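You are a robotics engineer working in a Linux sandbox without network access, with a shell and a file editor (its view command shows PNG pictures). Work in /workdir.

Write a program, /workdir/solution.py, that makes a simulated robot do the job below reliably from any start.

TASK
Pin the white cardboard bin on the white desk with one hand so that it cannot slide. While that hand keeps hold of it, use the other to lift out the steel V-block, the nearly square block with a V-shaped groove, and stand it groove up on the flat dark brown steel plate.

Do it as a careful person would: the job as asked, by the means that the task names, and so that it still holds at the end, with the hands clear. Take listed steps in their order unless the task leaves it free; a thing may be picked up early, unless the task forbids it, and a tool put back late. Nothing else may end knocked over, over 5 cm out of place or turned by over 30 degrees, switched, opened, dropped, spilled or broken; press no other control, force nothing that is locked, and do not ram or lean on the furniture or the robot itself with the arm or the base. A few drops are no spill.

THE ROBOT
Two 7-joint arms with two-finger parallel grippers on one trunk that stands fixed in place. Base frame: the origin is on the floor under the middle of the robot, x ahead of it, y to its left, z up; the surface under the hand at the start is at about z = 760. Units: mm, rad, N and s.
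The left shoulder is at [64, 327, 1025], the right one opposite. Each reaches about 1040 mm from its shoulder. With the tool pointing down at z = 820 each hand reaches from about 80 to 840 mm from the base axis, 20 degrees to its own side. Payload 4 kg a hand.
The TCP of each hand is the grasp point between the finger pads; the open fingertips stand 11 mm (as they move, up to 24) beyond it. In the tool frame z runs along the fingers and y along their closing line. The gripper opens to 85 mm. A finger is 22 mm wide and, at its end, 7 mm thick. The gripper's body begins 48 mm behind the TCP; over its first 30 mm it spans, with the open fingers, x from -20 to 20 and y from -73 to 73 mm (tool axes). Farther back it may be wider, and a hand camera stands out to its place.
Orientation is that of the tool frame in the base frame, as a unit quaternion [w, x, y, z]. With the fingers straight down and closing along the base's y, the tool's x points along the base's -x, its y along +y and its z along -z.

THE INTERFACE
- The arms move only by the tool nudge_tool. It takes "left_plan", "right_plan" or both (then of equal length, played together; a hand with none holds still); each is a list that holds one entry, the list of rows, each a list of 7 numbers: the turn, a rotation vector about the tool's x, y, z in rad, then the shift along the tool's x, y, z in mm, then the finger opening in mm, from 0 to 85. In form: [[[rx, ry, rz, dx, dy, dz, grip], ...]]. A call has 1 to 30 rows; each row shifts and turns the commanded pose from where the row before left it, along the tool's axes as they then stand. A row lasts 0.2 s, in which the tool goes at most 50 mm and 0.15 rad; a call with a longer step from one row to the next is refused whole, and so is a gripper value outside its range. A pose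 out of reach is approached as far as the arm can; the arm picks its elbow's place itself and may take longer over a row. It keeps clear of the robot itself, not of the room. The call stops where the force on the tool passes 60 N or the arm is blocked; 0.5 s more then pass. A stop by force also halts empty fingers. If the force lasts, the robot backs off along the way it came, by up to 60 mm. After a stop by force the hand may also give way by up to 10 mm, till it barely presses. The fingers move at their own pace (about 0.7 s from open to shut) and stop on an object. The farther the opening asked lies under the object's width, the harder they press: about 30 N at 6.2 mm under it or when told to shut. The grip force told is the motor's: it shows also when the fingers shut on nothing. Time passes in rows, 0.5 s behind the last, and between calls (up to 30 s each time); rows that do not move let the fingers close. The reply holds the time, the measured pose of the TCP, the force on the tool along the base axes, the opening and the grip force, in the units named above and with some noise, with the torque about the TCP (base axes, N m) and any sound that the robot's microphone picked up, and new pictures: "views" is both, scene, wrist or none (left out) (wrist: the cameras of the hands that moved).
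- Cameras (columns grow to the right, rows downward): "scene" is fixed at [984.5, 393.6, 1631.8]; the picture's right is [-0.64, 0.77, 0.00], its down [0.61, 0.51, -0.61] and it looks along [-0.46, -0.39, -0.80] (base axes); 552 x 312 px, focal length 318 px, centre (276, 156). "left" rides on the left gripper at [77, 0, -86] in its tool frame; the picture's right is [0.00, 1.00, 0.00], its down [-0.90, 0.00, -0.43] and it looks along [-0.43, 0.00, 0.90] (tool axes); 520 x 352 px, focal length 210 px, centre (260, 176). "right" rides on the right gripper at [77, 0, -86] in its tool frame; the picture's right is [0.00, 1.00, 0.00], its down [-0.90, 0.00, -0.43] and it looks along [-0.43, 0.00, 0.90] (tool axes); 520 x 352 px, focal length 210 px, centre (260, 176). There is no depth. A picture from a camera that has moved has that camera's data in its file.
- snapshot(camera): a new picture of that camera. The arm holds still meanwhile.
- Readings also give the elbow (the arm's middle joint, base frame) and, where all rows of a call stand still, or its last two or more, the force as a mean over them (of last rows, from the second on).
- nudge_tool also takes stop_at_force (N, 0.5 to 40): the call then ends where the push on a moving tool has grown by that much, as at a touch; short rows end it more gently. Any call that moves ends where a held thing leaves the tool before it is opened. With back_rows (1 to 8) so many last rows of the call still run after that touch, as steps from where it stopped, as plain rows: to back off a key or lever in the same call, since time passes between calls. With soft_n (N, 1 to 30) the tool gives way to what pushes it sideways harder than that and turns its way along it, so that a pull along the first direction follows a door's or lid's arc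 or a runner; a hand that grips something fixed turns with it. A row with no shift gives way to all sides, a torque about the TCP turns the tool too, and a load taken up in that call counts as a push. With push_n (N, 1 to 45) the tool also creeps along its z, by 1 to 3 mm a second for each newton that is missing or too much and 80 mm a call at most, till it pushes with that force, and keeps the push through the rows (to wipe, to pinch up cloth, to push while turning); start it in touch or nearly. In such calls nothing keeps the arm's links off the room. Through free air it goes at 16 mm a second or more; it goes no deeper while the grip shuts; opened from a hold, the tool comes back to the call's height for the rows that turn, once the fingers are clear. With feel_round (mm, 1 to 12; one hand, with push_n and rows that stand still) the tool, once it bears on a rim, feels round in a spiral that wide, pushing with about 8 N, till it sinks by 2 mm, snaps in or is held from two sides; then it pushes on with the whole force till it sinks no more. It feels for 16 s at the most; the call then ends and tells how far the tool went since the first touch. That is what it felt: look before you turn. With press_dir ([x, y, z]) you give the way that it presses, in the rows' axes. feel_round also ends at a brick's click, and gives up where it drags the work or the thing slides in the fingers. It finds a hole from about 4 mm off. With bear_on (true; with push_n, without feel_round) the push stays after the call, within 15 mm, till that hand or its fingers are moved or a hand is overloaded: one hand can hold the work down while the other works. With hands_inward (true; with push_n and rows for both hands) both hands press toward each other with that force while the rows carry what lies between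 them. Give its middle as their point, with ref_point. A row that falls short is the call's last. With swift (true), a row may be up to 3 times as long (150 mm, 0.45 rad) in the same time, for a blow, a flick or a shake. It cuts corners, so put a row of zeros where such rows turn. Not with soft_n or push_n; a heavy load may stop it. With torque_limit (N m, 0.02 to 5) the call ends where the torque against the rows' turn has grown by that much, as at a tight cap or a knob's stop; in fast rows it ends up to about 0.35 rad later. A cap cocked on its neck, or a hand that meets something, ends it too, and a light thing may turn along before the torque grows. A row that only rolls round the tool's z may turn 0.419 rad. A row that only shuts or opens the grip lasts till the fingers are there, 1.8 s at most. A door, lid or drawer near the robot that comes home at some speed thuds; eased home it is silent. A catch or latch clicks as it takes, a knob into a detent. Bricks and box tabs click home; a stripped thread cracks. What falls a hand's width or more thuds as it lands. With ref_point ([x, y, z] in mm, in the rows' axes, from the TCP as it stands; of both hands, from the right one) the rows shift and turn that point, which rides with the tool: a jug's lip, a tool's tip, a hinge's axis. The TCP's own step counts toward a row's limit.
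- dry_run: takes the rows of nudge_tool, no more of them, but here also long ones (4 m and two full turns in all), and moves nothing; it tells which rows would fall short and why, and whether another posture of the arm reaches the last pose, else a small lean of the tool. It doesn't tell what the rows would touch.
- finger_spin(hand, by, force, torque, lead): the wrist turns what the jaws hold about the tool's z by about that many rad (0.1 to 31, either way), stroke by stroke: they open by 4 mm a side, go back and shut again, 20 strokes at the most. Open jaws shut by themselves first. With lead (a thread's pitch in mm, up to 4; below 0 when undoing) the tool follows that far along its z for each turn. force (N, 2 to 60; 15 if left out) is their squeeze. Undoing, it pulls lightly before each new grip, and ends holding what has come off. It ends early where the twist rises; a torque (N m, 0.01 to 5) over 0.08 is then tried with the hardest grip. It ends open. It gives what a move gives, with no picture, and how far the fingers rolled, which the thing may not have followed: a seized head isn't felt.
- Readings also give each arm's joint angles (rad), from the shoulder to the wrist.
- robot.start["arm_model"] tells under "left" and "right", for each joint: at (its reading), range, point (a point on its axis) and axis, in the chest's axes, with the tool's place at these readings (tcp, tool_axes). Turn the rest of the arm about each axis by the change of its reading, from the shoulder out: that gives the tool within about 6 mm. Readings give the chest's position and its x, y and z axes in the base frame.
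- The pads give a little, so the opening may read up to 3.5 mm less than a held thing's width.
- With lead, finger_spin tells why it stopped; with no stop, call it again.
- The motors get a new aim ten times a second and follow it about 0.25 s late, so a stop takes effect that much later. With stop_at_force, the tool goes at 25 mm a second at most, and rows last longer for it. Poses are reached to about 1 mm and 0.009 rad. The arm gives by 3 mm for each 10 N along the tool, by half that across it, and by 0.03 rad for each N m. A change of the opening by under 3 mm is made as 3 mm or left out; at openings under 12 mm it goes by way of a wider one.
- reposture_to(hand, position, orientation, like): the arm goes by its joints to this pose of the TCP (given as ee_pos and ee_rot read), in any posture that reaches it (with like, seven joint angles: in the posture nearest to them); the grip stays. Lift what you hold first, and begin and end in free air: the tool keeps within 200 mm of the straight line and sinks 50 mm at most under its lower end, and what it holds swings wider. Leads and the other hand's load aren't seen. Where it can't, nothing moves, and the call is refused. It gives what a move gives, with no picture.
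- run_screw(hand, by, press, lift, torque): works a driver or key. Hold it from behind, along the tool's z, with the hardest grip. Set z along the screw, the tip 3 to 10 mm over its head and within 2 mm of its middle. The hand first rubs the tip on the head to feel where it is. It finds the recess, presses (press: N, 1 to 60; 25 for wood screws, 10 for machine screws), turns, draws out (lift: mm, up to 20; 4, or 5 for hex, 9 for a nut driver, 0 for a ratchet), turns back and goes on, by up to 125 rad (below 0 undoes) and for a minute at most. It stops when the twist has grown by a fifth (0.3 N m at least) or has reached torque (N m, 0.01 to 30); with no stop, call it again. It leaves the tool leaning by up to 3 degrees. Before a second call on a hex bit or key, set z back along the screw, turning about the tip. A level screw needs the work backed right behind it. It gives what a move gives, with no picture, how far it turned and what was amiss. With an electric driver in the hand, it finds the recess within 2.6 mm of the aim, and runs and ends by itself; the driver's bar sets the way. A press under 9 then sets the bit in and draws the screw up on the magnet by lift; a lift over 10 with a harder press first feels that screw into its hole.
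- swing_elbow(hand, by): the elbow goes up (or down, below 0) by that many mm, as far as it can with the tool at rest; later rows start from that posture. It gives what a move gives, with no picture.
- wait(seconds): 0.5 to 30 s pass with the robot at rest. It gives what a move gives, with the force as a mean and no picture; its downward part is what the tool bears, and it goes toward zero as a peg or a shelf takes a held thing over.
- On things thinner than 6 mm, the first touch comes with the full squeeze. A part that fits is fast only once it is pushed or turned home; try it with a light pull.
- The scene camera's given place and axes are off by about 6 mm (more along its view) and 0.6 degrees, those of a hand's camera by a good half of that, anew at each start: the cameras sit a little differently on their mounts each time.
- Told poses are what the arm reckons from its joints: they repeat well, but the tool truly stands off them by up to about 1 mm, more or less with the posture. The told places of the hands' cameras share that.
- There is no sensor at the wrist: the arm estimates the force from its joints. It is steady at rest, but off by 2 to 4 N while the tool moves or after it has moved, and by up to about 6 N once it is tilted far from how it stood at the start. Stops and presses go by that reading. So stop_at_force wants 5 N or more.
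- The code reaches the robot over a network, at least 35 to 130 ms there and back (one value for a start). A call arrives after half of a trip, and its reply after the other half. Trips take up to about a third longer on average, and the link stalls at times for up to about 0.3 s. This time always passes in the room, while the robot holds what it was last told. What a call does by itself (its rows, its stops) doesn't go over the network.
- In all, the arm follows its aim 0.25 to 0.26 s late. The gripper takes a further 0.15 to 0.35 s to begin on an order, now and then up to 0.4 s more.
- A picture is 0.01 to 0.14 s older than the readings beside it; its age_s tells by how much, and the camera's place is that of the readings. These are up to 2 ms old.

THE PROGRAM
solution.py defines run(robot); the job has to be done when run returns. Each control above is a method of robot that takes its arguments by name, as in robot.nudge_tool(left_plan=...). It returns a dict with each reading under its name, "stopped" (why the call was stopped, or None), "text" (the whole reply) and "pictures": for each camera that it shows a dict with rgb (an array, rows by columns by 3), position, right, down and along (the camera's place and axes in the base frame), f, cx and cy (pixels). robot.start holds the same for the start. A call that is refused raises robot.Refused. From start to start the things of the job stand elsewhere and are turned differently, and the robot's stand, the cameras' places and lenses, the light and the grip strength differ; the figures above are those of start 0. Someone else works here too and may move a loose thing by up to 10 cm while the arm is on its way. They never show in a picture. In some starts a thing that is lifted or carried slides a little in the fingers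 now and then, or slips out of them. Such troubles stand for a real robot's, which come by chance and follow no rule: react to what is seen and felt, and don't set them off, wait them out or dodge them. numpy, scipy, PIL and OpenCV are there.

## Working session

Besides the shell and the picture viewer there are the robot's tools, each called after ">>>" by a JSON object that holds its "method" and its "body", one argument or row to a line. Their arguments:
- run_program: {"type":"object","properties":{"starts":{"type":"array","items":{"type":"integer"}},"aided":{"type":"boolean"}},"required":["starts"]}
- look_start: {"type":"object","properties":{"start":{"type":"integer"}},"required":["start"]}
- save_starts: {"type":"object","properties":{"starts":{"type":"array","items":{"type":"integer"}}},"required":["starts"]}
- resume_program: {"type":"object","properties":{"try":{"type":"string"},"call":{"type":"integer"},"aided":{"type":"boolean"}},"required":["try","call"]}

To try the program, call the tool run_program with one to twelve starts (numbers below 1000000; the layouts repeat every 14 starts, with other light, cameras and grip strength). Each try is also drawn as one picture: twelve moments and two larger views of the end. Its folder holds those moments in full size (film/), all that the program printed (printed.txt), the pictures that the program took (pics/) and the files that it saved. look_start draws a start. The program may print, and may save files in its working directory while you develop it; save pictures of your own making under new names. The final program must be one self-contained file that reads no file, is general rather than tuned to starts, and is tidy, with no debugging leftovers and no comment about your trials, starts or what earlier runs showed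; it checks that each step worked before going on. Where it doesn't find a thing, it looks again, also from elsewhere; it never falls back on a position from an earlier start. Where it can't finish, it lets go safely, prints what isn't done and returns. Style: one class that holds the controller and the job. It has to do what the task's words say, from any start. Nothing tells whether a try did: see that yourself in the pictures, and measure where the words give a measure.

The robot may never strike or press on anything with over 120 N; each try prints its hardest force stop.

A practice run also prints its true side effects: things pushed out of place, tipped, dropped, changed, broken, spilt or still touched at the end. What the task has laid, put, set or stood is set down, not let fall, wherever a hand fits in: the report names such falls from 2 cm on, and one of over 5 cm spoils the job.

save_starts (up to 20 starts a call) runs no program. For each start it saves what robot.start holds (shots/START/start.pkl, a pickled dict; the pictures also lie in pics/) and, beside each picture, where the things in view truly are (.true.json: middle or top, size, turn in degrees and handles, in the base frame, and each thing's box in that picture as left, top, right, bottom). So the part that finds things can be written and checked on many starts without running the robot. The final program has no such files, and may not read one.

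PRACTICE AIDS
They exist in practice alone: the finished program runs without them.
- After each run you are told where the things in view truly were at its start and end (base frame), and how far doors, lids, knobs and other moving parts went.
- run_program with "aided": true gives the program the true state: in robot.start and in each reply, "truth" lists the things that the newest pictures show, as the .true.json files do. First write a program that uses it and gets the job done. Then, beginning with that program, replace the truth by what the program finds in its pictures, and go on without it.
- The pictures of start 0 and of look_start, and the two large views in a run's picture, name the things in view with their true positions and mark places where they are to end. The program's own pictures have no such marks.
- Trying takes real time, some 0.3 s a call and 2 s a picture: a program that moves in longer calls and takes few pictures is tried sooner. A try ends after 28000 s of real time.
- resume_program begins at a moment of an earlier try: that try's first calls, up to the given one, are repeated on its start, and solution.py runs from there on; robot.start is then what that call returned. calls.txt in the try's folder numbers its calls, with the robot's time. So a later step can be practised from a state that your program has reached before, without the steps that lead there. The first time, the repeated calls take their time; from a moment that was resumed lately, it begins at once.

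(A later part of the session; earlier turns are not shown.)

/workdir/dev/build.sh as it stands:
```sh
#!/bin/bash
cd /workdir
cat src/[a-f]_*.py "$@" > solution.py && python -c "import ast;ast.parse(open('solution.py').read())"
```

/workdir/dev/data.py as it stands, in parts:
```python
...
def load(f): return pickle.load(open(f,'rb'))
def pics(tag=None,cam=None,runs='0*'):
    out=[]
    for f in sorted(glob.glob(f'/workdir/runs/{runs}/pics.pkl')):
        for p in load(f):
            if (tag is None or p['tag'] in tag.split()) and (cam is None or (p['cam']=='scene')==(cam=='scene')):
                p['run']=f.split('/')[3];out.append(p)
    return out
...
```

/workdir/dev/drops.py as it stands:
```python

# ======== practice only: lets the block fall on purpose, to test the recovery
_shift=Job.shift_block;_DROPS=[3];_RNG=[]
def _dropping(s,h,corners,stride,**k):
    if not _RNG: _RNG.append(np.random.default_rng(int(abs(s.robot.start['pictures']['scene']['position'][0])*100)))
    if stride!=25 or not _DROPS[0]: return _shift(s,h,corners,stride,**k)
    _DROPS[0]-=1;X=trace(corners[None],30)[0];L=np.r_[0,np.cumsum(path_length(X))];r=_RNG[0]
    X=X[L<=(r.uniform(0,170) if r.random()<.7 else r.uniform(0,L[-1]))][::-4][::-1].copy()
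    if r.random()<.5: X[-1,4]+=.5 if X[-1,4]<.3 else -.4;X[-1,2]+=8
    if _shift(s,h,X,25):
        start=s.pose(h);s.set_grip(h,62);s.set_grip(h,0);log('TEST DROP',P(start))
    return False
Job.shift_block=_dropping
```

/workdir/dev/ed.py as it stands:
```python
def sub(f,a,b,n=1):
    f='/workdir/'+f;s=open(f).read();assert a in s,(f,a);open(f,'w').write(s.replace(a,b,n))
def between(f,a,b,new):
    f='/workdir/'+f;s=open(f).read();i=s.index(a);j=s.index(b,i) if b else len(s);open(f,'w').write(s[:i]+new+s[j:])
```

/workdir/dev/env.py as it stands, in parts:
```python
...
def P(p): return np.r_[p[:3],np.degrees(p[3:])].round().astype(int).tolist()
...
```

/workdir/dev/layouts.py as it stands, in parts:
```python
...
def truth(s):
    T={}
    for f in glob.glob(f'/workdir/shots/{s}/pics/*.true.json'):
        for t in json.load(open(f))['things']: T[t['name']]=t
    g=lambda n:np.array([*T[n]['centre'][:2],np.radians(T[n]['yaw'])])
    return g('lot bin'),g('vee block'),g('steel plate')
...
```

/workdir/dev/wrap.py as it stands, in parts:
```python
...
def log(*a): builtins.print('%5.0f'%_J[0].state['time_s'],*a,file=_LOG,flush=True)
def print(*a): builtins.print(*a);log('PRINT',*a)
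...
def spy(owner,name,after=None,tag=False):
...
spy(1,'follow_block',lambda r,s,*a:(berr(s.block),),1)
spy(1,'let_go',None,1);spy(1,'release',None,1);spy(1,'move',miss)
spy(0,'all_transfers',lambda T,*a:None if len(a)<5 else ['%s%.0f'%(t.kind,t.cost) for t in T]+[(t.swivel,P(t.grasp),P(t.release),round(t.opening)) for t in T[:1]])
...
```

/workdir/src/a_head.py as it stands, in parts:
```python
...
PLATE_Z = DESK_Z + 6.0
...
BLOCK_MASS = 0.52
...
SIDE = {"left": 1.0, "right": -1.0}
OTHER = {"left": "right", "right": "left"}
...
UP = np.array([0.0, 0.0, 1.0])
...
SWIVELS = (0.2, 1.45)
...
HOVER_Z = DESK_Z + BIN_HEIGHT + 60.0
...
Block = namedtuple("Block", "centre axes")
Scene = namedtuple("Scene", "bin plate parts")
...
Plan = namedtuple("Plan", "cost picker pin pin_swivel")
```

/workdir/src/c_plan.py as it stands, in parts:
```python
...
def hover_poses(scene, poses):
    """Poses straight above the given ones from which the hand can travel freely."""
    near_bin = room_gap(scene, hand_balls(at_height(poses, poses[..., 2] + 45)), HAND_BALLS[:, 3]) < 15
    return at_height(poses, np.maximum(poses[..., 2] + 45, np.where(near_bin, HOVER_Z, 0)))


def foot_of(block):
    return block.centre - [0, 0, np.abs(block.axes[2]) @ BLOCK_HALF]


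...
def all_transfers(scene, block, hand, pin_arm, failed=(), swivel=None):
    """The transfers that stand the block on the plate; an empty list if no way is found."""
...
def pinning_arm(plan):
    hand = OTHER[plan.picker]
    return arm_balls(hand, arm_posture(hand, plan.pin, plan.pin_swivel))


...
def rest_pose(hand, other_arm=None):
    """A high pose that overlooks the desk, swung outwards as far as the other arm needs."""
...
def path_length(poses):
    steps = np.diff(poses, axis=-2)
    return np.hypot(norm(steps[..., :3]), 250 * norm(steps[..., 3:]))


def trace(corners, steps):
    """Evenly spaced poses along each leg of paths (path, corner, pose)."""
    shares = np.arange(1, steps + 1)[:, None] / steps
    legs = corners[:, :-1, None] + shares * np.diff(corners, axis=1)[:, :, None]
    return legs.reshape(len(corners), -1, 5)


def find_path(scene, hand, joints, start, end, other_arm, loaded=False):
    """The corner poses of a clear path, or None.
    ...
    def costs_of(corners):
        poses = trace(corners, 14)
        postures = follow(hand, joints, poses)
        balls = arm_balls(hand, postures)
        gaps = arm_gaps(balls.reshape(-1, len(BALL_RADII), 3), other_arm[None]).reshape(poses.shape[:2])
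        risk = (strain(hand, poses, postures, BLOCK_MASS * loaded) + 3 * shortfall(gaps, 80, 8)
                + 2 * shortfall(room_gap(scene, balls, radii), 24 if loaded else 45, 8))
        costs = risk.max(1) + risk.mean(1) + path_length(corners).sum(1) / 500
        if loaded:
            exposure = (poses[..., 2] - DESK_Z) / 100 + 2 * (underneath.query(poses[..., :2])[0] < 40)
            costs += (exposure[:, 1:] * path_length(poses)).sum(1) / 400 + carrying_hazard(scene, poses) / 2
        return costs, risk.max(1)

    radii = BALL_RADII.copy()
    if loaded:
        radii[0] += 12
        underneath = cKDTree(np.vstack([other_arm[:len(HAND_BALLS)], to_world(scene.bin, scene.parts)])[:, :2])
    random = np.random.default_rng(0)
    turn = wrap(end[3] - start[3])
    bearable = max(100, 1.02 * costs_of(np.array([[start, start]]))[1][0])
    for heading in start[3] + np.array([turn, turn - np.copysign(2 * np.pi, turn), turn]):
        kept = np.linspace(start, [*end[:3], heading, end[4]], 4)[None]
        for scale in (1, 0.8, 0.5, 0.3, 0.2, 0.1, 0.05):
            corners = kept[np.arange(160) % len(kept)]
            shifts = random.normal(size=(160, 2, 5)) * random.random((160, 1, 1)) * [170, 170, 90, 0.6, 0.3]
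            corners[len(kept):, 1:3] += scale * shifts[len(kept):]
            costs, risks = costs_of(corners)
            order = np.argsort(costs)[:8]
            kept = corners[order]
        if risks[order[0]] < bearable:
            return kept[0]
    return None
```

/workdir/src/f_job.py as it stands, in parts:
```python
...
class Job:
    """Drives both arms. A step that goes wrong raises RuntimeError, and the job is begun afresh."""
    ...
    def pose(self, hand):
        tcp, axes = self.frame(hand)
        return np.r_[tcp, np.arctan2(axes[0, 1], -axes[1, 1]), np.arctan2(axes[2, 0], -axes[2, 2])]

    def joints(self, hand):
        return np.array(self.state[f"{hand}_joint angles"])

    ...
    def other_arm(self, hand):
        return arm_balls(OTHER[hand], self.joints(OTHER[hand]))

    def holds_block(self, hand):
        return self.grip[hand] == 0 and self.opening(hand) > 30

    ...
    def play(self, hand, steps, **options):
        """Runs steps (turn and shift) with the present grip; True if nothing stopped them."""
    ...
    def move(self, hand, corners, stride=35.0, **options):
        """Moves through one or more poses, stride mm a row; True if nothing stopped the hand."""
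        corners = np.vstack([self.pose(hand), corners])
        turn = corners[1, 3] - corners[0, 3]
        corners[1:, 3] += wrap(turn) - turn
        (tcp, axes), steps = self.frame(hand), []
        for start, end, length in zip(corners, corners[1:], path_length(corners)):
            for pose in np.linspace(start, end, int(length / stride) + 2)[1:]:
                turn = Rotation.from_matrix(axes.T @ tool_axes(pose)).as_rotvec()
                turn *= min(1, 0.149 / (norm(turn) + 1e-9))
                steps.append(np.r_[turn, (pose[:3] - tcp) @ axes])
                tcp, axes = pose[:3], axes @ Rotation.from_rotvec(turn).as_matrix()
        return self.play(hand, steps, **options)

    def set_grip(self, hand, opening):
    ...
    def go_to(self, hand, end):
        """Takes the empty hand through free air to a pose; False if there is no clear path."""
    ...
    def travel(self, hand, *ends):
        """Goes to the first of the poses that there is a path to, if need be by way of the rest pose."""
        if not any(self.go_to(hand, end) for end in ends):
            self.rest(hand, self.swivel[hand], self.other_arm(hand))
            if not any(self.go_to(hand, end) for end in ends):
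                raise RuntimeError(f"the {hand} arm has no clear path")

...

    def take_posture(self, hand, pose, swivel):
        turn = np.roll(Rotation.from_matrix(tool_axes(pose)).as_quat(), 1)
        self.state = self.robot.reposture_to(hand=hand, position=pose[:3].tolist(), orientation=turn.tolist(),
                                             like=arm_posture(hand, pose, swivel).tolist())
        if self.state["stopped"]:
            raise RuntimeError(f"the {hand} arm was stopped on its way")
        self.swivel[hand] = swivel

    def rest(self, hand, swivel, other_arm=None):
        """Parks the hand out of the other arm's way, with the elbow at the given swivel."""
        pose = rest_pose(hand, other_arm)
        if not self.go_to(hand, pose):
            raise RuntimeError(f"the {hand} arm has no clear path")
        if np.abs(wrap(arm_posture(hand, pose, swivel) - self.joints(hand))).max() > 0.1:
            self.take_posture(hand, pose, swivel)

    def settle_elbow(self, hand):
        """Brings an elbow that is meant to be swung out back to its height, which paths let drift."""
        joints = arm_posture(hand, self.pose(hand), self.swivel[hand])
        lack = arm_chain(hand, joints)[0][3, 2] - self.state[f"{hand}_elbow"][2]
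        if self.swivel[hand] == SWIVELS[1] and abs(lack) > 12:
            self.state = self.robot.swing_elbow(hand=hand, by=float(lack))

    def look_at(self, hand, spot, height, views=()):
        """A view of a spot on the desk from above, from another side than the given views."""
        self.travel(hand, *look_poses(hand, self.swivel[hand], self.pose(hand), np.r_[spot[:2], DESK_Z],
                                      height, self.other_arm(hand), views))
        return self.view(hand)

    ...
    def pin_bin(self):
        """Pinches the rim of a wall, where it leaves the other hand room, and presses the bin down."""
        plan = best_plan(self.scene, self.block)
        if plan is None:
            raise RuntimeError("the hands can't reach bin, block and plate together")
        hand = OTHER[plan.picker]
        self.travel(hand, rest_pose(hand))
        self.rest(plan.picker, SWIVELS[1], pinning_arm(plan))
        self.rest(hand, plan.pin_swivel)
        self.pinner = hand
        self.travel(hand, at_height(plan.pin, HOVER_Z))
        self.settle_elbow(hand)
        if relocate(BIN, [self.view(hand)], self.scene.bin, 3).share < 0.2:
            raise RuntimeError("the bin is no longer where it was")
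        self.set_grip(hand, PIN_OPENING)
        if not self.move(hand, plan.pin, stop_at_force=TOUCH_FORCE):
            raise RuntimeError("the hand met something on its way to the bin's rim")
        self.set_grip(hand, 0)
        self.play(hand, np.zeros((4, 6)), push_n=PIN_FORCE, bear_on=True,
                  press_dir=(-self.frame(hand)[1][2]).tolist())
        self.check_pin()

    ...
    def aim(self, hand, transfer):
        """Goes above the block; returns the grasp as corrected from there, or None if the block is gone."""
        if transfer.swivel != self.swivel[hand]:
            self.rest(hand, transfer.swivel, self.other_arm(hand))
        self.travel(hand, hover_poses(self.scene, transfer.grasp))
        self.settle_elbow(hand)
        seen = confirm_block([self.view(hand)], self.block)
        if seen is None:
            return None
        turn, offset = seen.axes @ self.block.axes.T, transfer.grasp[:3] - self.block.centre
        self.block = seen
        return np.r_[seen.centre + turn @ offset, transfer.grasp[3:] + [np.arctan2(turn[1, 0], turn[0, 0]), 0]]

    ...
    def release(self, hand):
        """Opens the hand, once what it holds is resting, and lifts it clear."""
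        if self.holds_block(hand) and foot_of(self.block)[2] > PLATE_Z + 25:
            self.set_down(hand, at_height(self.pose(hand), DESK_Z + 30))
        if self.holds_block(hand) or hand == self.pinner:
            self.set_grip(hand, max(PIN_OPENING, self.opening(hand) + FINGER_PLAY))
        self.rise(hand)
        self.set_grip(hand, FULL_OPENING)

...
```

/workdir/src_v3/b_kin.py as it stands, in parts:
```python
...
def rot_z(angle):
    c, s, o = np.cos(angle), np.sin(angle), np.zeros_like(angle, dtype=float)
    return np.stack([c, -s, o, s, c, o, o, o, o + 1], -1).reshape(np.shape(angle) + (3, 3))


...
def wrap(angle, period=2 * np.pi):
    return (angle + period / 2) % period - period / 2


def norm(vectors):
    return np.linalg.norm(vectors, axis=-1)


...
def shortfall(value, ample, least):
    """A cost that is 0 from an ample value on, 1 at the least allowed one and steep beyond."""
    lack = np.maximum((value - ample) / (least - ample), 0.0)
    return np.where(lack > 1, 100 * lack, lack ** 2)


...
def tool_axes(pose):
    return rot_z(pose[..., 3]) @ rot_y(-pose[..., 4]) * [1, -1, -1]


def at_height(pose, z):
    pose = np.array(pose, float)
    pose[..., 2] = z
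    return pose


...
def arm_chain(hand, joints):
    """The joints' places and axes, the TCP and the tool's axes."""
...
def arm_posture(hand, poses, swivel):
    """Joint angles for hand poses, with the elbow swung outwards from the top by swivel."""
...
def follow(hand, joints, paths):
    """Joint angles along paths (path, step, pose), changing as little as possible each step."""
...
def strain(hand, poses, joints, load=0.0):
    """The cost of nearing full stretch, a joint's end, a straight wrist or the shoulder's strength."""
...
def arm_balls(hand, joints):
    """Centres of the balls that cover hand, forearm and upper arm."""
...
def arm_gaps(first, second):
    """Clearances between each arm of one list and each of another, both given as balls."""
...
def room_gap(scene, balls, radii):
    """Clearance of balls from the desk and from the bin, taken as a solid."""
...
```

```bash
cd /workdir; tail -14 runs/018_start115/log.txt | cut -c1-200; tail -22 runs/018_start115/calls.txt | cut -c1-200; grep -n "9[0-9]\.. s" runs/018_start114/calls.txt; grep -n " 7[0-9]\.. s" runs/018_start115/calls.txt; python - <<'E'
exec(open('/workdir/dev/env.py').read())
for p in pics('follow_block carry',None,'018_start115')[-4:]:
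    s=p['state'];print(p['tag'],s['time_s'],s['left_ee_pos'],s['left_joint angles'],s['left_elbow'],s['right_ee_pos'],s['right_elbow'])
E
```

```text
  238 all_transfers lift8 (1.45, [793, 246, 787, -30, 65], [717, -301, 790, -45, 65], 65)
  260 confirm_block 101/0.68 [800.7 242.1 781. ] up [0.0, 0.0, 1.0] err [-0.3 -0.9  0. ] 0 true tilt 0
  268 take_hold True [794, 246, 786, -30, 65] F [0.2, 2.1, 1.6] open 49.9 otherF [1.0, -0.4, 8.0]
  283   ~ vee block [801.0, 243.0, 781.0] -120.0 -> [723.0, -306.0, 828.0] -135.0 1
  283 relocate plate 1 200/0.86
  283   STOP carry stopped in row 18 (left hand): touch [[717.1, -300.4, 789.3]]
  288 carry True [717, -300, 790, -45, 65] F [0.8, 1.9, -2.2] open 49.9 otherF [-0.1, -0.7, 7.4]
  292   ~ vee block [723.0, -306.0, 828.0] -135.0 -> [722.0, -305.0, 784.0] -135.0 0
  296 move MISS follow_block left [24, -279, -87, 49, 30]
  296 locate_block 2 144/0.50 25/0.35 12/0.51 14/0.49 13/0.45 lead 118 [ 721.7 -305.8  784. ] up [0.0, 0.0, 1.0] err [-0.3 -0.8  0. ] -0 true tilt 0
  296 relocate plate 2 223/0.55
  296 follow_block [ 721.7 -305.8  784. ] up [0.0, 0.0, 1.0] err [-0.3 -0.8  0. ] -0 true tilt 0
  296 PRINT The V-block stands groove up on the plate.
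  324 cpu 136
83 263.9 s nudge_tool
84 266.4 s nudge_tool
85 268.3 s nudge_tool
86 270.6 s nudge_tool
87 278.3 s nudge_tool
88 282.7 s nudge_tool
89 282.7 s snapshot
90 287.2 s nudge_tool
91 288.4 s nudge_tool
92 289.8 s nudge_tool
93 291.1 s nudge_tool
94 292.3 s nudge_tool
95 292.4 s snapshot
96 296.3 s nudge_tool
97 296.4 s snapshot
98 305.1 s nudge_tool
99 314.8 s nudge_tool
100 316.0 s nudge_tool
101 317.8 s nudge_tool
102 319.1 s nudge_tool
103 323.8 s nudge_tool
104 323.9 s snapshot
27:27 91.0 s nudge_tool
28:28 92.3 s nudge_tool
57:57 198.1 s reposture_to
21:21 75.2 s nudge_tool
22:22 78.0 s nudge_tool
23:23 79.6 s reposture_to
24:24 79.7 s snapshot
25:25 79.8 s snapshot
26:26 79.9 s snapshot
follow_block 237.9 [802.4, 386.6, 923.9] [-0.426, 1.213, -1.269, 0.658, 1.016, 1.374, 0.328] [412.9, 501.0, 1178.3] [841.1, 65.7, 848.3] [447.9, -250.2, 1166.9]
carry 282.7 [716.7, -301.8, 833.0] [1.243, 1.653, 1.559, 1.107, 0.543, -0.731, -2.011] [206.0, -63.0, 984.0] [841.3, 66.2, 846.7] [448.0, -250.0, 1166.2]
follow_block 292.3 [716.8, -300.7, 834.6] [1.237, 1.646, 1.56, 1.105, 0.56, -0.747, -2.03] [207.9, -61.8, 987.0] [841.4, 66.2, 846.3] [448.1, -249.0, 1166.0]
follow_block 296.3 [559.7, -411.1, 832.8] [1.318, 1.801, 1.18, 0.042, 0.483, 1.103, -1.834] [170.9, -63.0, 923.1] [841.5, 66.1, 845.9] [448.1, -249.0, 1166.0]
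```

```bash
cd /workdir; python - <<'E'
exec(open('/workdir/dev/env.py').read())
p=pics('aim',None,'018_start115')[-1];s=p['state'];sc=Scene(*p['scene']);q=np.array(s['left_joint angles']);ob=arm_balls('right',np.array(s['right_joint angles']))
a=np.r_[s['left_ee_pos'],np.radians([-30,65])];e=np.r_[717,-301,835,np.radians([-45,65])]
r=find_path(sc,'left',q,a,e,ob,True);print([P(c) for c in r])
X=trace(r[None],14);Q=follow('left',q,X)[0];np.set_printoptions(precision=2)
for x,qq in list(zip(X[0],Q))[1::4]: print(P(x),qq,arm_chain('left',qq)[0][3].round(),strain('left',x,qq,.52).round(1),arm_gaps(arm_balls('left',qq)[None],ob[None]).round())
E
```

```text
[[793, 247, 910, -30, 65], [674, 170, 928, 56, 57], [603, -346, 825, -9, 75], [717, -301, 835, -45, 65]]
[776, 236, 913, -18, 64] [ 0.78  1.43  1.54  1.88  0.57 -1.39 -1.58] [ 365.   45. 1079.] 629.1 [[90.]]
[742, 214, 918, 7, 61] [ 1.13  1.37  1.54  1.93  0.8  -0.74 -1.99] [ 248.  -39. 1102.] 414.5 [[66.]]
[708, 192, 923, 31, 59] [ 0.56  0.04 -0.59  1.71  0.66  1.62 -0.98] [  76.  328. 1445.] 0.0 [[263.]]
[674, 170, 928, 56, 57] [ 0.64  0.94 -0.07  1.24  1.08  1.34 -2.14] [ 334.  131. 1275.] 0.0 [[12.]]
[654, 23, 898, 37, 62] [ 0.86  1.03 -0.07  1.23  1.24  1.29 -2.2 ] [ 298.   59. 1242.] 0.0 [[23.]]
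[634, -125, 869, 19, 67] [ 1.04  1.16 -0.06  1.12  1.41  1.21 -2.21] [ 260.    0. 1193.] 0.0 [[43.]]
[613, -272, 839, 0, 73] [ 1.16  1.32 -0.02  0.92  1.59  1.08 -2.18] [ 229.  -41. 1128.] 0.0 [[50.]]
[619, -339, 826, -14, 74] [ 1.15  1.36  0.02  0.9   1.77  0.86 -2.24] [ 233.  -43. 1114.] 0.5 [[64.]]
[652, -327, 829, -25, 71] [ 1.06  1.27  0.08  1.08  2.07  0.62 -2.46] [ 262.  -17. 1151.] 0.3 [[84.]]
[684, -314, 832, -35, 68] [ 0.89  1.22  0.01  1.14  2.52  0.46 -2.69] [ 312.   26. 1171.] 0.4 [[97.]]
[717, -301, 835, -45, 65] [ 0.65  1.23 -0.23  1.08  2.98  0.29 -2.76] [ 377.   94. 1168.] 1.9 [[69.]]
```

View /workdir/runs/018_start115/film.png

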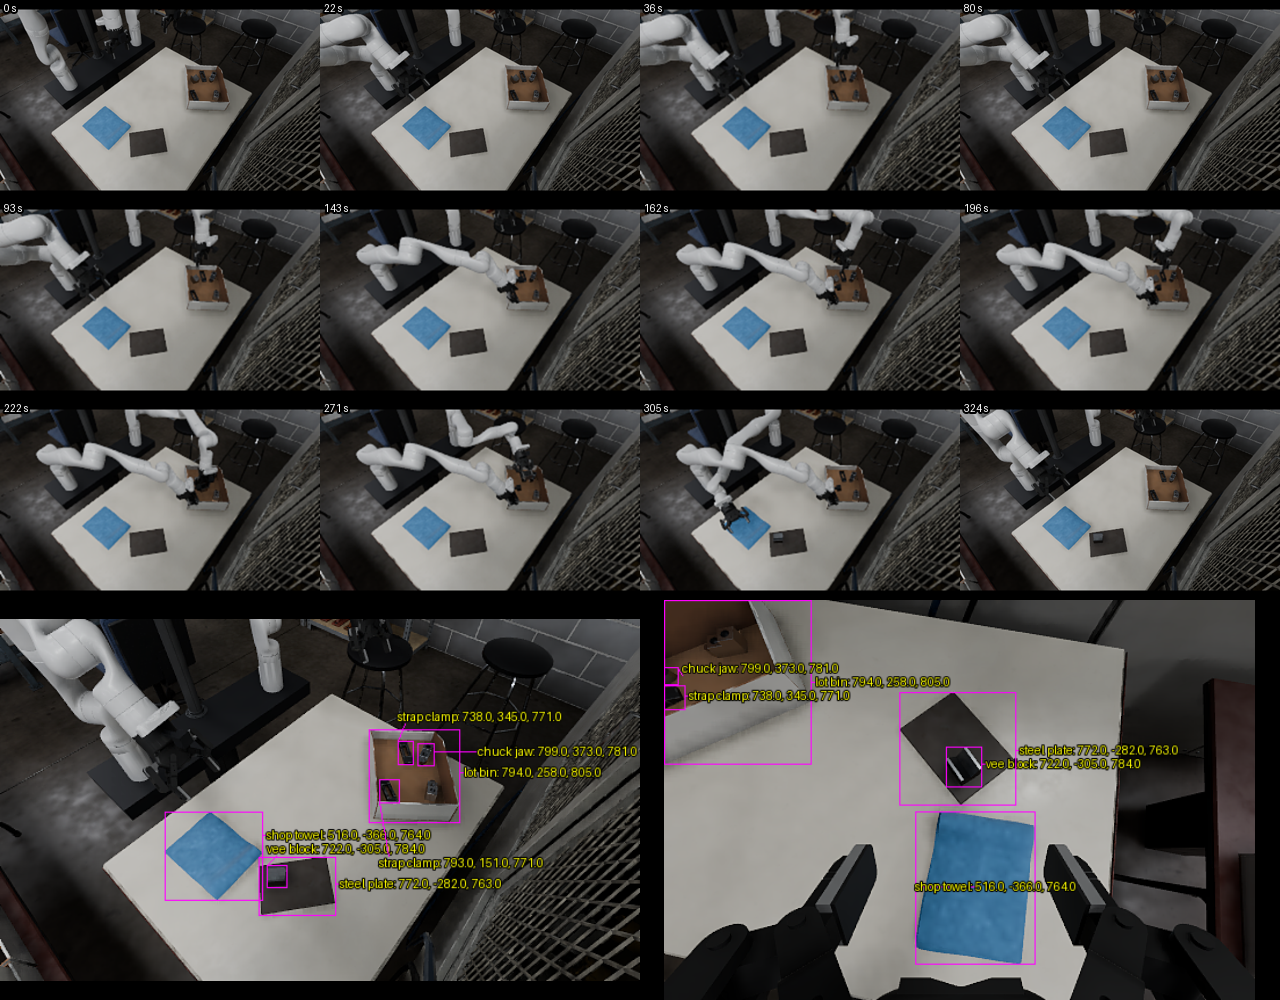

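```bash
cd /workdir; cat > dev/trepo.py <<'E'

def run(robot):
    j=Job(robot);h='left';pose=j.pose(h);np.set_printoptions(precision=2,suppress=True)
    print(pose,j.joints(h),arm_posture(h,pose,.2))
    for sw in (.2,1.45)*4:
        for i in range(5):
            try: t=j.state['time_s'];j.take_posture(h,pose,sw);print(sw,'ok after',i,round(j.state['time_s']-t,1),j.joints(h));break
            except robot.Refused as e: print(sw,e)
E
dev/build.sh dev/trepo.py
```

```text
(no output)
```

>>> {"method": "resume_program", "body": {
  "try": "018_start114",
  "call": 28,
  "aided": true
}}

```text
start 114: the program ran to its end; ended at 128 s after 9 calls; force stops 0; side effects: lot is still touched; picture: runs/019_start114/film.png
truly, at the start (base frame, mm): lot bin middle [751.0, 289.0, 805.0], turned 51.0 degrees; vee block middle [834.0, 292.0, 781.0], turned -15.0 degrees; steel plate middle [843.0, -150.0, 763.0], turned -148.0 degrees; chuck jaw middle [651.0, 271.0, 781.0], turned -53.0 degrees
truly, at the end (base frame, mm): lot bin middle [752.0, 289.0, 805.0], turned 51.0 degrees; vee block middle [834.0, 292.0, 781.0], turned -15.0 degrees; steel plate middle [843.0, -150.0, 763.0], turned -148.0 degrees; chuck jaw middle [652.0, 271.0, 781.0], turned -53.0 degrees; strap clamp middle [728.0, 392.0, 771.0], turned 158.0 degrees; chuck jaw middle [772.0, 175.0, 781.0], turned 116.0 degrees; strap clamp middle [825.0, 216.0, 771.0], turned 148.0 degrees
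[ 539.    479.4  1092.9     0.1     0.65] [-1.34  0.97 -2.04  1.83  1.32  1.33 -0.82] [-1.53  0.15 -1.25  1.86  0.    0.6   0.23]
0.2 ok after 0 4.5 [-1.45  0.19 -1.18  1.83  0.06  0.6   0.2 ]
1.45 ok after 0 4.5 [-1.36  0.93 -2.    1.83  1.29  1.28 -0.81]
0.2 it found no way there; nothing moved
0.2 ok after 1 4.5 [-1.44  0.18 -1.16  1.83  0.04  0.59  0.22]
1.45 ok after 0 4.4 [-1.36  0.93 -2.01  1.83  1.29  1.28 -0.81]
0.2 ok after 0 4.4 [-1.45  0.19 -1.18  1.83  0.05  0.6   0.21]
1.45 ok after 0 4.4 [-1.36  0.93 -2.    1.83  1.29  1.28 -0.8 ]
0.2 ok after 0 4.5 [-1.43  0.19 -1.16  1.83  0.04  0.61  0.22]
1.45 ok after 0 4.4 [-1.36  0.93 -2.    1.84  1.3   1.28 -0.81]
```

```bash
cd /workdir; cat > /tmp/e4.py <<'E'
exec(open('/workdir/dev/ed.py').read())
between('src/f_job.py','    def take_posture(','    def rest','''    def take_posture(self, hand, pose, swivel, tries=5):
        """Goes to a pose by the joints. The robot's search for a way may need more than one try."""
        turn = np.roll(Rotation.from_matrix(tool_axes(pose)).as_quat(), 1)
        try:
            self.state = self.robot.reposture_to(hand=hand, position=pose[:3].tolist(), orientation=turn.tolist(),
                                                 like=arm_posture(hand, pose, swivel).tolist())
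        except self.robot.Refused:
            if tries == 1:
                raise
            self.take_posture(hand, pose, swivel, tries - 1)
        if self.state["stopped"]:
            raise RuntimeError(f"the {hand} arm was stopped on its way")
        self.swivel[hand] = swivel

''')
between('src/f_job.py','    def settle_elbow(','    def look_at','''    def hover(self, hand, pose, swivel):
        """Goes to a pose above the work, and brings the elbow, which paths let drift, to its swivel."""
        if not (swivel == self.swivel[hand] and self.go_to(hand, pose) and self.elbow_is_out(hand, swivel)):
            self.rest(hand, swivel, self.other_arm(hand))
            self.travel(hand, pose)
        lack = arm_chain(hand, arm_posture(hand, pose, swivel))[0][3, 2] - self.state[f"{hand}_elbow"][2]
        if swivel == SWIVELS[1] and self.elbow_is_out(hand, swivel) and abs(lack) > 12:
            self.state = self.robot.swing_elbow(hand=hand, by=float(lack))

''')
sub('src/f_job.py','''    def holds_block(self, hand):''','''    def elbow_is_out(self, hand, swivel):
        """False if an elbow that is meant to be swung out has drifted over the top to the inner side."""
        shoulder, elbow, wrist = arm_chain(hand, self.joints(hand))[0][1::2]
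        return swivel == SWIVELS[0] or SIDE[hand] * np.cross(wrist - shoulder, elbow - shoulder)[2] > 0

    def holds_block(self, hand):''')
sub('src/f_job.py','''        self.rest(hand, plan.pin_swivel)
        self.pinner = hand
        self.travel(hand, at_height(plan.pin, HOVER_Z))
        self.settle_elbow(hand)
''','''        self.rest(hand, plan.pin_swivel)
        self.hover(hand, at_height(plan.pin, HOVER_Z), plan.pin_swivel)
        self.pinner = hand
''')
sub('src/f_job.py','''        if transfer.swivel != self.swivel[hand]:
            self.rest(hand, transfer.swivel, self.other_arm(hand))
        self.travel(hand, hover_poses(self.scene, transfer.grasp))
        self.settle_elbow(hand)
''','''        self.hover(hand, hover_poses(self.scene, transfer.grasp), transfer.swivel)
''')
sub('src/f_job.py','''stride mm a row; True if nothing stopped the hand."""''','''stride mm a row; True if the hand gets to the last."""''')
sub('src/f_job.py','''        return self.play(hand, steps, **options)
''','''        return self.play(hand, steps, **options) and norm(self.pose(hand)[:3] - tcp) < 20
''')
between('src/c_plan.py','        risk = (strain(','        if loaded:\n            exposure','''        risks = np.stack([strain(hand, poses, postures, BLOCK_MASS * loaded), 3 * shortfall(gaps, 80, 8),
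                          2 * shortfall(room_gap(scene, balls, radii), 24 if loaded else 45, 8)], -1)
        costs = (risks.max(1) + risks.mean(1)).sum(1) + path_length(corners).sum(1) / 500
''')
sub('src/c_plan.py','return costs, risk.max(1)','return costs, risks.max(1)')
sub('src/c_plan.py','bearable = max(100,','bearable = np.maximum(100,')
sub('src/c_plan.py','if risks[order[0]] < bearable:','if (risks[order[0]] < bearable).all():')
sub('src/f_job.py','foot_of(self.block)[2] > PLATE_Z + 25','foot_of(self.block)[2] > PLATE_Z + 12')
sub('dev/wrap.py',"spy(1,'let_go',None,1)","""def _sw(h,q):
    s,e,w=arm_chain(h,q)[0][1::2];a=(w-s)/norm(w-s);u=UP-a*a[2];u/=norm(u);return round(float(np.arctan2((e-s)@np.cross(u,a)*SIDE[h],(e-s)@u)),2)
spy(1,'hover',lambda r,s,h,p,sw:(h,sw,_sw(h,s.joints(h))) if abs(sw-_sw(h,s.joints(h)))>.4 else None)
spy(1,'elbow_is_out',lambda r,s,h,sw:None if r else (h,'NO',_sw(h,s.joints(h))))
spy(1,'let_go',None,1)""")
E
python /tmp/e4.py; cat > /tmp/sw.py <<'E'
exec(open('/workdir/dev/env.py').read())
from layouts import truth
def sw(h,q):
    s,e,w=arm_chain(h,q)[0][1::2];a=(w-s)/norm(w-s);u=UP-a*a[2];u/=norm(u);return round(float(np.arctan2((e-s)@np.cross(u,a)*SIDE[h],(e-s)@u)),2)
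for s in range(14):
    sc,p=pickle.load(open(f'/tmp/plan{s}.pkl','rb'));sc=Scene(*sc);p=Plan(*p);b,v,pl=truth(s);bl=Block(np.array([v[0],v[1],781.]),rot_z(v[2]));h=p.picker;ob=pinning_arm(p);o=[]
    T=all_transfers(sc,bl,h,ob)
    if s==3: T.append(T[0]._replace(grasp=np.r_[793,246,787,np.radians([-30,65])]))
    for t in T:
        r=rest_pose(h,ob);q=arm_posture(h,r,t.swivel);c=find_path(sc,h,q,r,hover_poses(sc,t.grasp),ob);o.append((t.swivel,sw(h,follow(h,q,trace(c[None],20))[0,-1])))
    g=OTHER[h];r=rest_pose(g);q=arm_posture(g,r,p.pin_swivel);c=find_path(sc,g,q,r,at_height(p.pin,HOVER_Z),arm_balls(h,arm_posture(h,rest_pose(h,ob),1.45)))
    print(s,o,'pin',p.pin_swivel,sw(g,follow(g,q,trace(c[None],20))[0,-1]))
E
python /tmp/sw.py
```

```text
0 [(1.45, 1.42)] pin 1.45 1.54
1 [(0.2, 0.57)] pin 1.45 1.12
2 [(0.2, 0.61), (0.2, 0.2)] pin 1.45 1.26
3 [(1.45, 1.22), (1.45, 1.4), (1.45, 1.36), (1.45, 1.65)] pin 0.2 0.7
4 [(0.2, 0.31)] pin 0.2 0.25
5 [(0.2, 1.2)] pin 0.2 0.4
6 [(1.45, 1.54), (1.45, 1.4)] pin 1.45 1.16
7 [(1.45, 1.21), (1.45, 1.39)] pin 0.2 1.37
8 [(1.45, 1.31), (1.45, 1.4)] pin 0.2 0.38
9 [(1.45, 1.27), (1.45, 1.47)] pin 1.45 1.36
10 [(1.45, 1.27)] pin 0.2 0.37
11 [(1.45, 1.63)] pin 1.45 0.22
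12 [(1.45, 1.29)] pin 1.45 1.69
13 [(1.45, 1.7)] pin 1.45 1.56
```

```bash
cd /workdir; sed -i 's/if r.random()<.7 else/if r.random()<.5 else/' dev/drops.py; cat > dev/s.sh <<'E'
#!/bin/bash
# summary of a batch
cd /workdir; for r in runs/$1_*; do echo "== $r $(grep -c 'held thing left' $r/log.txt) slips, $(tail -1 $r/log.txt): $(grep -A4 'held thing left\|TEST DROP' $r/log.txt | grep '~ vee' | sed 's/.*-> //; s/\.0//g' | tr '\n' ';')"; grep "PRINT [LNE]\|stays\|blocked\|MISS\|NONE\|~ lot\|~ steel\|hover\|elbow\|False \[.*open.*otherF" $r/log.txt | grep -v "carry False\|MISS release" | sed 's/ otherF.*//' | cut -c1-120; done
E
chmod +x dev/s.sh; dev/build.sh dev/wrap.py dev/drops.py
```

```text
(no output)
```

>>> {"method": "run_program", "body": {
  "starts": [104,105,106,126,127,128,129,131,135,136,138,139],
  "aided": true
}}

```text
start 104: the program ran to its end; ended at 328 s after 122 calls; force stops 0; side effects: none; picture: runs/020_start104/film.png
truly, at the start (base frame, mm): lot bin middle [835.0, 110.0, 805.0], turned 101.0 degrees; vee block middle [886.0, 175.0, 781.0], turned 35.0 degrees; steel plate middle [787.0, -164.0, 763.0], turned 85.0 degrees; strap clamp middle [740.0, 159.0, 771.0], turned -152.0 degrees; chuck jaw middle [784.0, 22.0, 781.0], turned -3.0 degrees
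truly, at the end (base frame, mm): lot bin middle [835.0, 111.0, 805.0], turned 101.0 degrees; vee block middle [787.0, -164.0, 784.0], turned -30.0 degrees; steel plate middle [787.0, -164.0, 763.0], turned 85.0 degrees; shop towel middle [766.0, -415.0, 764.0], its own corners [[647.0, -334.0, 761.0], [646.0, -341.0, 762.0], [653.0, -340.0, 764.0], [658.0, -336.0, 765.0]], 27% lying open; strap clamp middle [741.0, 160.0, 771.0], turned -152.0 degrees
The V-block stands groove up on the plate.

start 105: the program ran to its end; ended at 304 s after 116 calls; force stops 0; side effects: none; picture: runs/020_start105/film.png
truly, at the start (base frame, mm): lot bin middle [879.0, 71.0, 805.0], turned -46.0 degrees; vee block middle [871.0, -12.0, 781.0], turned -113.0 degrees; steel plate middle [789.0, -287.0, 763.0], turned 6.0 degrees
truly, at the end (base frame, mm): lot bin middle [880.0, 71.0, 805.0], turned -46.0 degrees; vee block middle [738.0, -271.0, 784.0], turned -120.0 degrees; steel plate middle [789.0, -287.0, 763.0], turned 6.0 degrees; shop towel middle [766.0, -465.0, 764.0], its own corners [[647.0, -384.0, 761.0], [646.0, -391.0, 762.0], [653.0, -390.0, 764.0], [658.0, -386.0, 765.0]], 27% lying open
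The V-block stands groove up on the plate.

start 106: the program ran to its end; ended at 485 s after 162 calls; force stops 0; side effects: none; picture: runs/020_start106/film.png
truly, at the start (base frame, mm): lot bin middle [788.0, 234.0, 805.0], turned -10.0 degrees; vee block middle [831.0, 163.0, 781.0], turned -76.0 degrees; steel plate middle [684.0, -125.0, 763.0], turned 131.0 degrees; chuck jaw middle [698.0, 161.0, 781.0], turned 55.0 degrees
truly, at the end (base frame, mm): lot bin middle [790.0, 234.0, 805.0], turned -10.0 degrees; vee block middle [684.0, -121.0, 784.0], turned 165.0 degrees; steel plate middle [684.0, -125.0, 763.0], turned 131.0 degrees; chuck jaw middle [727.0, 313.0, 781.0], turned -114.0 degrees; chuck jaw middle [700.0, 161.0, 781.0], turned 55.0 degrees; shop towel middle [766.0, -365.0, 764.0], its own corners [[647.0, -284.0, 761.0], [646.0, -291.0, 762.0], [653.0, -290.0, 764.0], [658.0, -286.0, 765.0]], 27% lying open; strap clamp middle [763.0, 134.0, 771.0], turned 87.0 degrees; strap clamp middle [870.0, 304.0, 771.0], turned 97.0 degrees
The V-block stands groove up on the plate.

start 126: the program ran to its end; ended at 361 s after 140 calls; force stops 0; side effects: none; picture: runs/020_start126/film.png
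truly, at the start (base frame, mm): lot bin middle [771.0, 147.0, 805.0], turned 95.0 degrees; vee block middle [829.0, 206.0, 781.0], turned 29.0 degrees; steel plate middle [413.0, -201.0, 763.0], turned 107.0 degrees; shop towel middle [466.0, -416.0, 764.0], its own corners [[347.0, -334.0, 761.0], [346.0, -341.0, 762.0], [353.0, -340.0, 764.0], [358.0, -336.0, 765.0]], 27% lying open; strap clamp middle [682.0, 205.0, 771.0], turned -158.0 degrees; chuck jaw middle [711.0, 65.0, 781.0], turned -9.0 degrees
truly, at the end (base frame, mm): lot bin middle [770.0, 147.0, 805.0], turned 95.0 degrees; vee block middle [414.0, -202.0, 784.0], turned -119.0 degrees; steel plate middle [413.0, -201.0, 763.0], turned 107.0 degrees; shop towel middle [466.0, -416.0, 764.0], its own corners [[347.0, -334.0, 761.0], [346.0, -341.0, 762.0], [353.0, -340.0, 764.0], [358.0, -336.0, 765.0]], 27% lying open; strap clamp middle [681.0, 206.0, 771.0], turned -159.0 degrees; chuck jaw middle [710.0, 65.0, 781.0], turned -9.0 degrees
The V-block stands groove up on the plate.

start 127: the program ran to its end; ended at 286 s after 112 calls; force stops 0; side effects: none; picture: runs/020_start127/film.png
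truly, at the start (base frame, mm): lot bin middle [698.0, 69.0, 805.0], turned -13.0 degrees; vee block middle [737.0, -5.0, 781.0], turned -80.0 degrees; steel plate middle [723.0, -259.0, 763.0], turned -6.0 degrees; chuck jaw middle [639.0, 151.0, 781.0], turned -117.0 degrees; chuck jaw middle [604.0, 1.0, 781.0], turned 52.0 degrees; strap clamp middle [665.0, -29.0, 771.0], turned 84.0 degrees
truly, at the end (base frame, mm): lot bin middle [699.0, 68.0, 805.0], turned -13.0 degrees; vee block middle [722.0, -261.0, 784.0], turned -45.0 degrees; steel plate middle [723.0, -260.0, 763.0], turned -5.0 degrees; chuck jaw middle [640.0, 150.0, 781.0], turned -117.0 degrees; shop towel middle [766.0, -466.0, 764.0], its own corners [[647.0, -384.0, 761.0], [646.0, -391.0, 762.0], [653.0, -390.0, 764.0], [658.0, -386.0, 765.0]], 27% lying open; strap clamp middle [783.0, 134.0, 771.0], turned 93.0 degrees
The V-block stands groove up on the plate.

start 128: the program ran to its end; ended at 391 s after 131 calls; force stops 0; side effects: vee block was dropped, not set down; vee block was let fall 12 cm into its place; picture: runs/020_start128/film.png
truly, at the start (base frame, mm): lot bin middle [751.0, 289.0, 805.0], turned 51.0 degrees; vee block middle [834.0, 292.0, 781.0], turned -15.0 degrees; steel plate middle [843.0, -150.0, 763.0], turned -148.0 degrees; chuck jaw middle [651.0, 271.0, 781.0], turned -53.0 degrees; strap clamp middle [727.0, 393.0, 771.0], turned 158.0 degrees
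truly, at the end (base frame, mm): lot bin middle [752.0, 289.0, 805.0], turned 51.0 degrees; vee block middle [824.0, 164.0, 781.0], turned -26.0 degrees; steel plate middle [843.0, -150.0, 763.0], turned -148.0 degrees; chuck jaw middle [652.0, 271.0, 781.0], turned -53.0 degrees; strap clamp middle [728.0, 393.0, 771.0], turned 158.0 degrees; shop towel middle [766.0, -365.0, 764.0], its own corners [[647.0, -284.0, 761.0], [646.0, -291.0, 762.0], [653.0, -290.0, 764.0], [658.0, -286.0, 765.0]], 27% lying open; chuck jaw middle [750.0, 170.0, 781.0], turned 128.0 degrees; strap clamp middle [828.0, 219.0, 771.0], turned 151.0 degrees
Letting go, because the V-block is out of the free hand's reach.
Letting go, because the hands can't reach bin, block and plate together.
Letting go, because the hands can't reach bin, block and plate together.
Letting go, because the hands can't reach bin, block and plate together.
Letting go, because the hands can't reach bin, block and plate together.
Not done: the V-block has not been stood groove up on the plate, because the hands can't reach bin, block and plate together.

start 129: the program ran to its end; ended at 457 s after 146 calls; force stops 0; side effects: vee block was dropped, not set down; picture: runs/020_start129/film.png
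truly, at the start (base frame, mm): lot bin middle [794.0, 258.0, 805.0], turned -142.0 degrees; vee block middle [713.0, 273.0, 781.0], turned 152.0 degrees; steel plate middle [772.0, -282.0, 763.0], turned 50.0 degrees; shop towel middle [516.0, -366.0, 764.0], its own corners [[397.0, -284.0, 761.0], [396.0, -291.0, 762.0], [403.0, -290.0, 764.0], [408.0, -286.0, 765.0]], 27% lying open
truly, at the end (base frame, mm): lot bin middle [792.0, 252.0, 805.0], turned -142.0 degrees; vee block middle [726.0, -307.0, 784.0], turned -120.0 degrees; steel plate middle [772.0, -282.0, 763.0], turned 50.0 degrees; shop towel middle [516.0, -366.0, 764.0], its own corners [[397.0, -284.0, 761.0], [396.0, -291.0, 762.0], [403.0, -290.0, 764.0], [408.0, -286.0, 765.0]], 27% lying open; strap clamp middle [738.0, 340.0, 771.0], turned -45.0 degrees; chuck jaw middle [799.0, 368.0, 781.0], turned -77.0 degrees; strap clamp middle [790.0, 146.0, 771.0], turned -36.0 degrees
The V-block stands groove up on the plate.

start 131: the program ran to its end; ended at 548 s after 161 calls; force stops 0; side effects: vee block was dropped, not set down; picture: runs/020_start131/film.png
truly, at the start (base frame, mm): lot bin middle [684.0, 247.0, 805.0], turned -69.0 degrees; vee block middle [645.0, 174.0, 781.0], turned -135.0 degrees; steel plate middle [791.0, -195.0, 763.0], turned 126.0 degrees; chuck jaw middle [575.0, 286.0, 781.0], turned -4.0 degrees; strap clamp middle [585.0, 219.0, 771.0], turned 28.0 degrees
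truly, at the end (base frame, mm): lot bin middle [681.0, 248.0, 805.0], turned -69.0 degrees; vee block middle [782.0, -143.0, 784.0], turned -165.0 degrees; steel plate middle [791.0, -195.0, 763.0], turned 126.0 degrees; chuck jaw middle [572.0, 288.0, 781.0], turned -4.0 degrees; strap clamp middle [581.0, 221.0, 771.0], turned 28.0 degrees; shop towel middle [716.0, -416.0, 764.0], its own corners [[597.0, -334.0, 761.0], [596.0, -341.0, 762.0], [603.0, -340.0, 764.0], [608.0, -336.0, 765.0]], 27% lying open; strap clamp middle [782.0, 215.0, 771.0], turned 37.0 degrees
The V-block stands groove up on the plate.

start 135: the program ran to its end; ended at 478 s after 155 calls; force stops 0; side effects: none; picture: runs/020_start135/film.png
truly, at the start (base frame, mm): lot bin middle [907.0, 170.0, 805.0], turned 99.0 degrees; vee block middle [960.0, 233.0, 781.0], turned 33.0 degrees; steel plate middle [689.0, -91.0, 763.0], turned -166.0 degrees
truly, at the end (base frame, mm): lot bin middle [909.0, 172.0, 805.0], turned 99.0 degrees; vee block middle [687.0, -92.0, 784.0], turned -90.0 degrees; steel plate middle [689.0, -91.0, 763.0], turned -166.0 degrees; shop towel middle [766.0, -416.0, 764.0], its own corners [[647.0, -334.0, 761.0], [646.0, -341.0, 762.0], [653.0, -340.0, 764.0], [658.0, -336.0, 765.0]], 27% lying open; strap clamp middle [817.0, 225.0, 771.0], turned -155.0 degrees
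Letting go, because the left arm was stopped on its way.
The V-block stands groove up on the plate.

start 136: the program ran to its end; ended at 262 s after 101 calls; force stops 0; side effects: none; picture: runs/020_start136/film.png
truly, at the start (base frame, mm): lot bin middle [746.0, 174.0, 805.0], turned -10.0 degrees; vee block middle [788.0, 103.0, 781.0], turned -77.0 degrees; steel plate middle [856.0, -160.0, 763.0], turned 98.0 degrees; chuck jaw middle [683.0, 253.0, 781.0], turned -115.0 degrees; chuck jaw middle [656.0, 101.0, 781.0], turned 55.0 degrees; strap clamp middle [718.0, 75.0, 771.0], turned 87.0 degrees; strap clamp middle [826.0, 244.0, 771.0], turned 96.0 degrees
truly, at the end (base frame, mm): lot bin middle [748.0, 173.0, 805.0], turned -11.0 degrees; vee block middle [855.0, -160.0, 784.0], turned -75.0 degrees; steel plate middle [856.0, -160.0, 763.0], turned 98.0 degrees; chuck jaw middle [685.0, 253.0, 781.0], turned -115.0 degrees; chuck jaw middle [657.0, 101.0, 781.0], turned 55.0 degrees; shop towel middle [816.0, -365.0, 764.0], its own corners [[697.0, -284.0, 761.0], [696.0, -291.0, 762.0], [703.0, -290.0, 764.0], [708.0, -286.0, 765.0]], 27% lying open; strap clamp middle [828.0, 243.0, 771.0], turned 96.0 degrees; strap clamp middle [719.0, 74.0, 771.0], turned 87.0 degrees
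The V-block stands groove up on the plate.

start 138: the program ran to its end; ended at 528 s after 163 calls; force stops 0; side effects: none; picture: runs/020_start138/film.png
truly, at the start (base frame, mm): lot bin middle [661.0, 201.0, 805.0], turned -87.0 degrees; vee block middle [601.0, 144.0, 781.0], turned -154.0 degrees; steel plate middle [754.0, -208.0, 763.0], turned 140.0 degrees; chuck jaw middle [570.0, 273.0, 781.0], turned -22.0 degrees; strap clamp middle [558.0, 206.0, 771.0], turned 10.0 degrees; chuck jaw middle [724.0, 280.0, 781.0], turned 168.0 degrees; strap clamp middle [747.0, 139.0, 771.0], turned 19.0 degrees; shop towel middle [466.0, -416.0, 764.0], its own corners [[347.0, -334.0, 761.0], [346.0, -341.0, 762.0], [353.0, -340.0, 764.0], [358.0, -336.0, 765.0]], 27% lying open
truly, at the end (base frame, mm): lot bin middle [661.0, 202.0, 805.0], turned -87.0 degrees; vee block middle [753.0, -209.0, 784.0], turned 90.0 degrees; steel plate middle [754.0, -208.0, 763.0], turned 140.0 degrees; chuck jaw middle [571.0, 274.0, 781.0], turned -22.0 degrees; strap clamp middle [558.0, 208.0, 771.0], turned 10.0 degrees; shop towel middle [466.0, -416.0, 764.0], its own corners [[347.0, -334.0, 761.0], [346.0, -341.0, 762.0], [353.0, -340.0, 764.0], [358.0, -336.0, 765.0]], 27% lying open; chuck jaw middle [725.0, 282.0, 781.0], turned 168.0 degrees; strap clamp middle [748.0, 140.0, 771.0], turned 19.0 degrees
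Letting go, because the V-block was lost from sight.
The V-block stands groove up on the plate.

start 139: the program ran to its end; ended at 1492 s after 286 calls; force stops 0; side effects: vee block tipped; vee block was dropped, not set down; vee block was let fall 8 cm into its place; picture: runs/020_start139/film.png
truly, at the start (base frame, mm): lot bin middle [787.0, 153.0, 805.0], turned 19.0 degrees; vee block middle [859.0, 112.0, 781.0], turned -47.0 degrees; steel plate middle [366.0, -205.0, 763.0], turned 153.0 degrees; chuck jaw middle [693.0, 191.0, 781.0], turned -85.0 degrees; shop towel middle [466.0, -416.0, 764.0], its own corners [[347.0, -334.0, 761.0], [346.0, -341.0, 762.0], [353.0, -340.0, 764.0], [358.0, -336.0, 765.0]], 27% lying open; chuck jaw middle [744.0, 45.0, 781.0], turned 84.0 degrees; strap clamp middle [822.0, 254.0, 771.0], turned 126.0 degrees; strap clamp middle [812.0, 53.0, 771.0], turned 117.0 degrees
truly, at the end (base frame, mm): lot bin middle [788.0, 151.0, 805.0], turned 19.0 degrees; vee block middle [737.0, 24.0, 821.0], turned -44.0 degrees; steel plate middle [366.0, -205.0, 763.0], turned 153.0 degrees; shop towel middle [466.0, -416.0, 764.0], its own corners [[347.0, -334.0, 761.0], [346.0, -341.0, 762.0], [353.0, -340.0, 764.0], [358.0, -336.0, 765.0]], 27% lying open; chuck jaw middle [695.0, 190.0, 781.0], turned -85.0 degrees; strap clamp middle [825.0, 252.0, 771.0], turned 126.0 degrees
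Letting go, because the V-block was lost from sight.
Letting go, because the V-block was not found.
Letting go, because the V-block was not found.
Letting go, because the V-block was not found.
Letting go, because the V-block was not found.
Not done: the V-block has not been stood groove up on the plate, because the V-block was not found.
```

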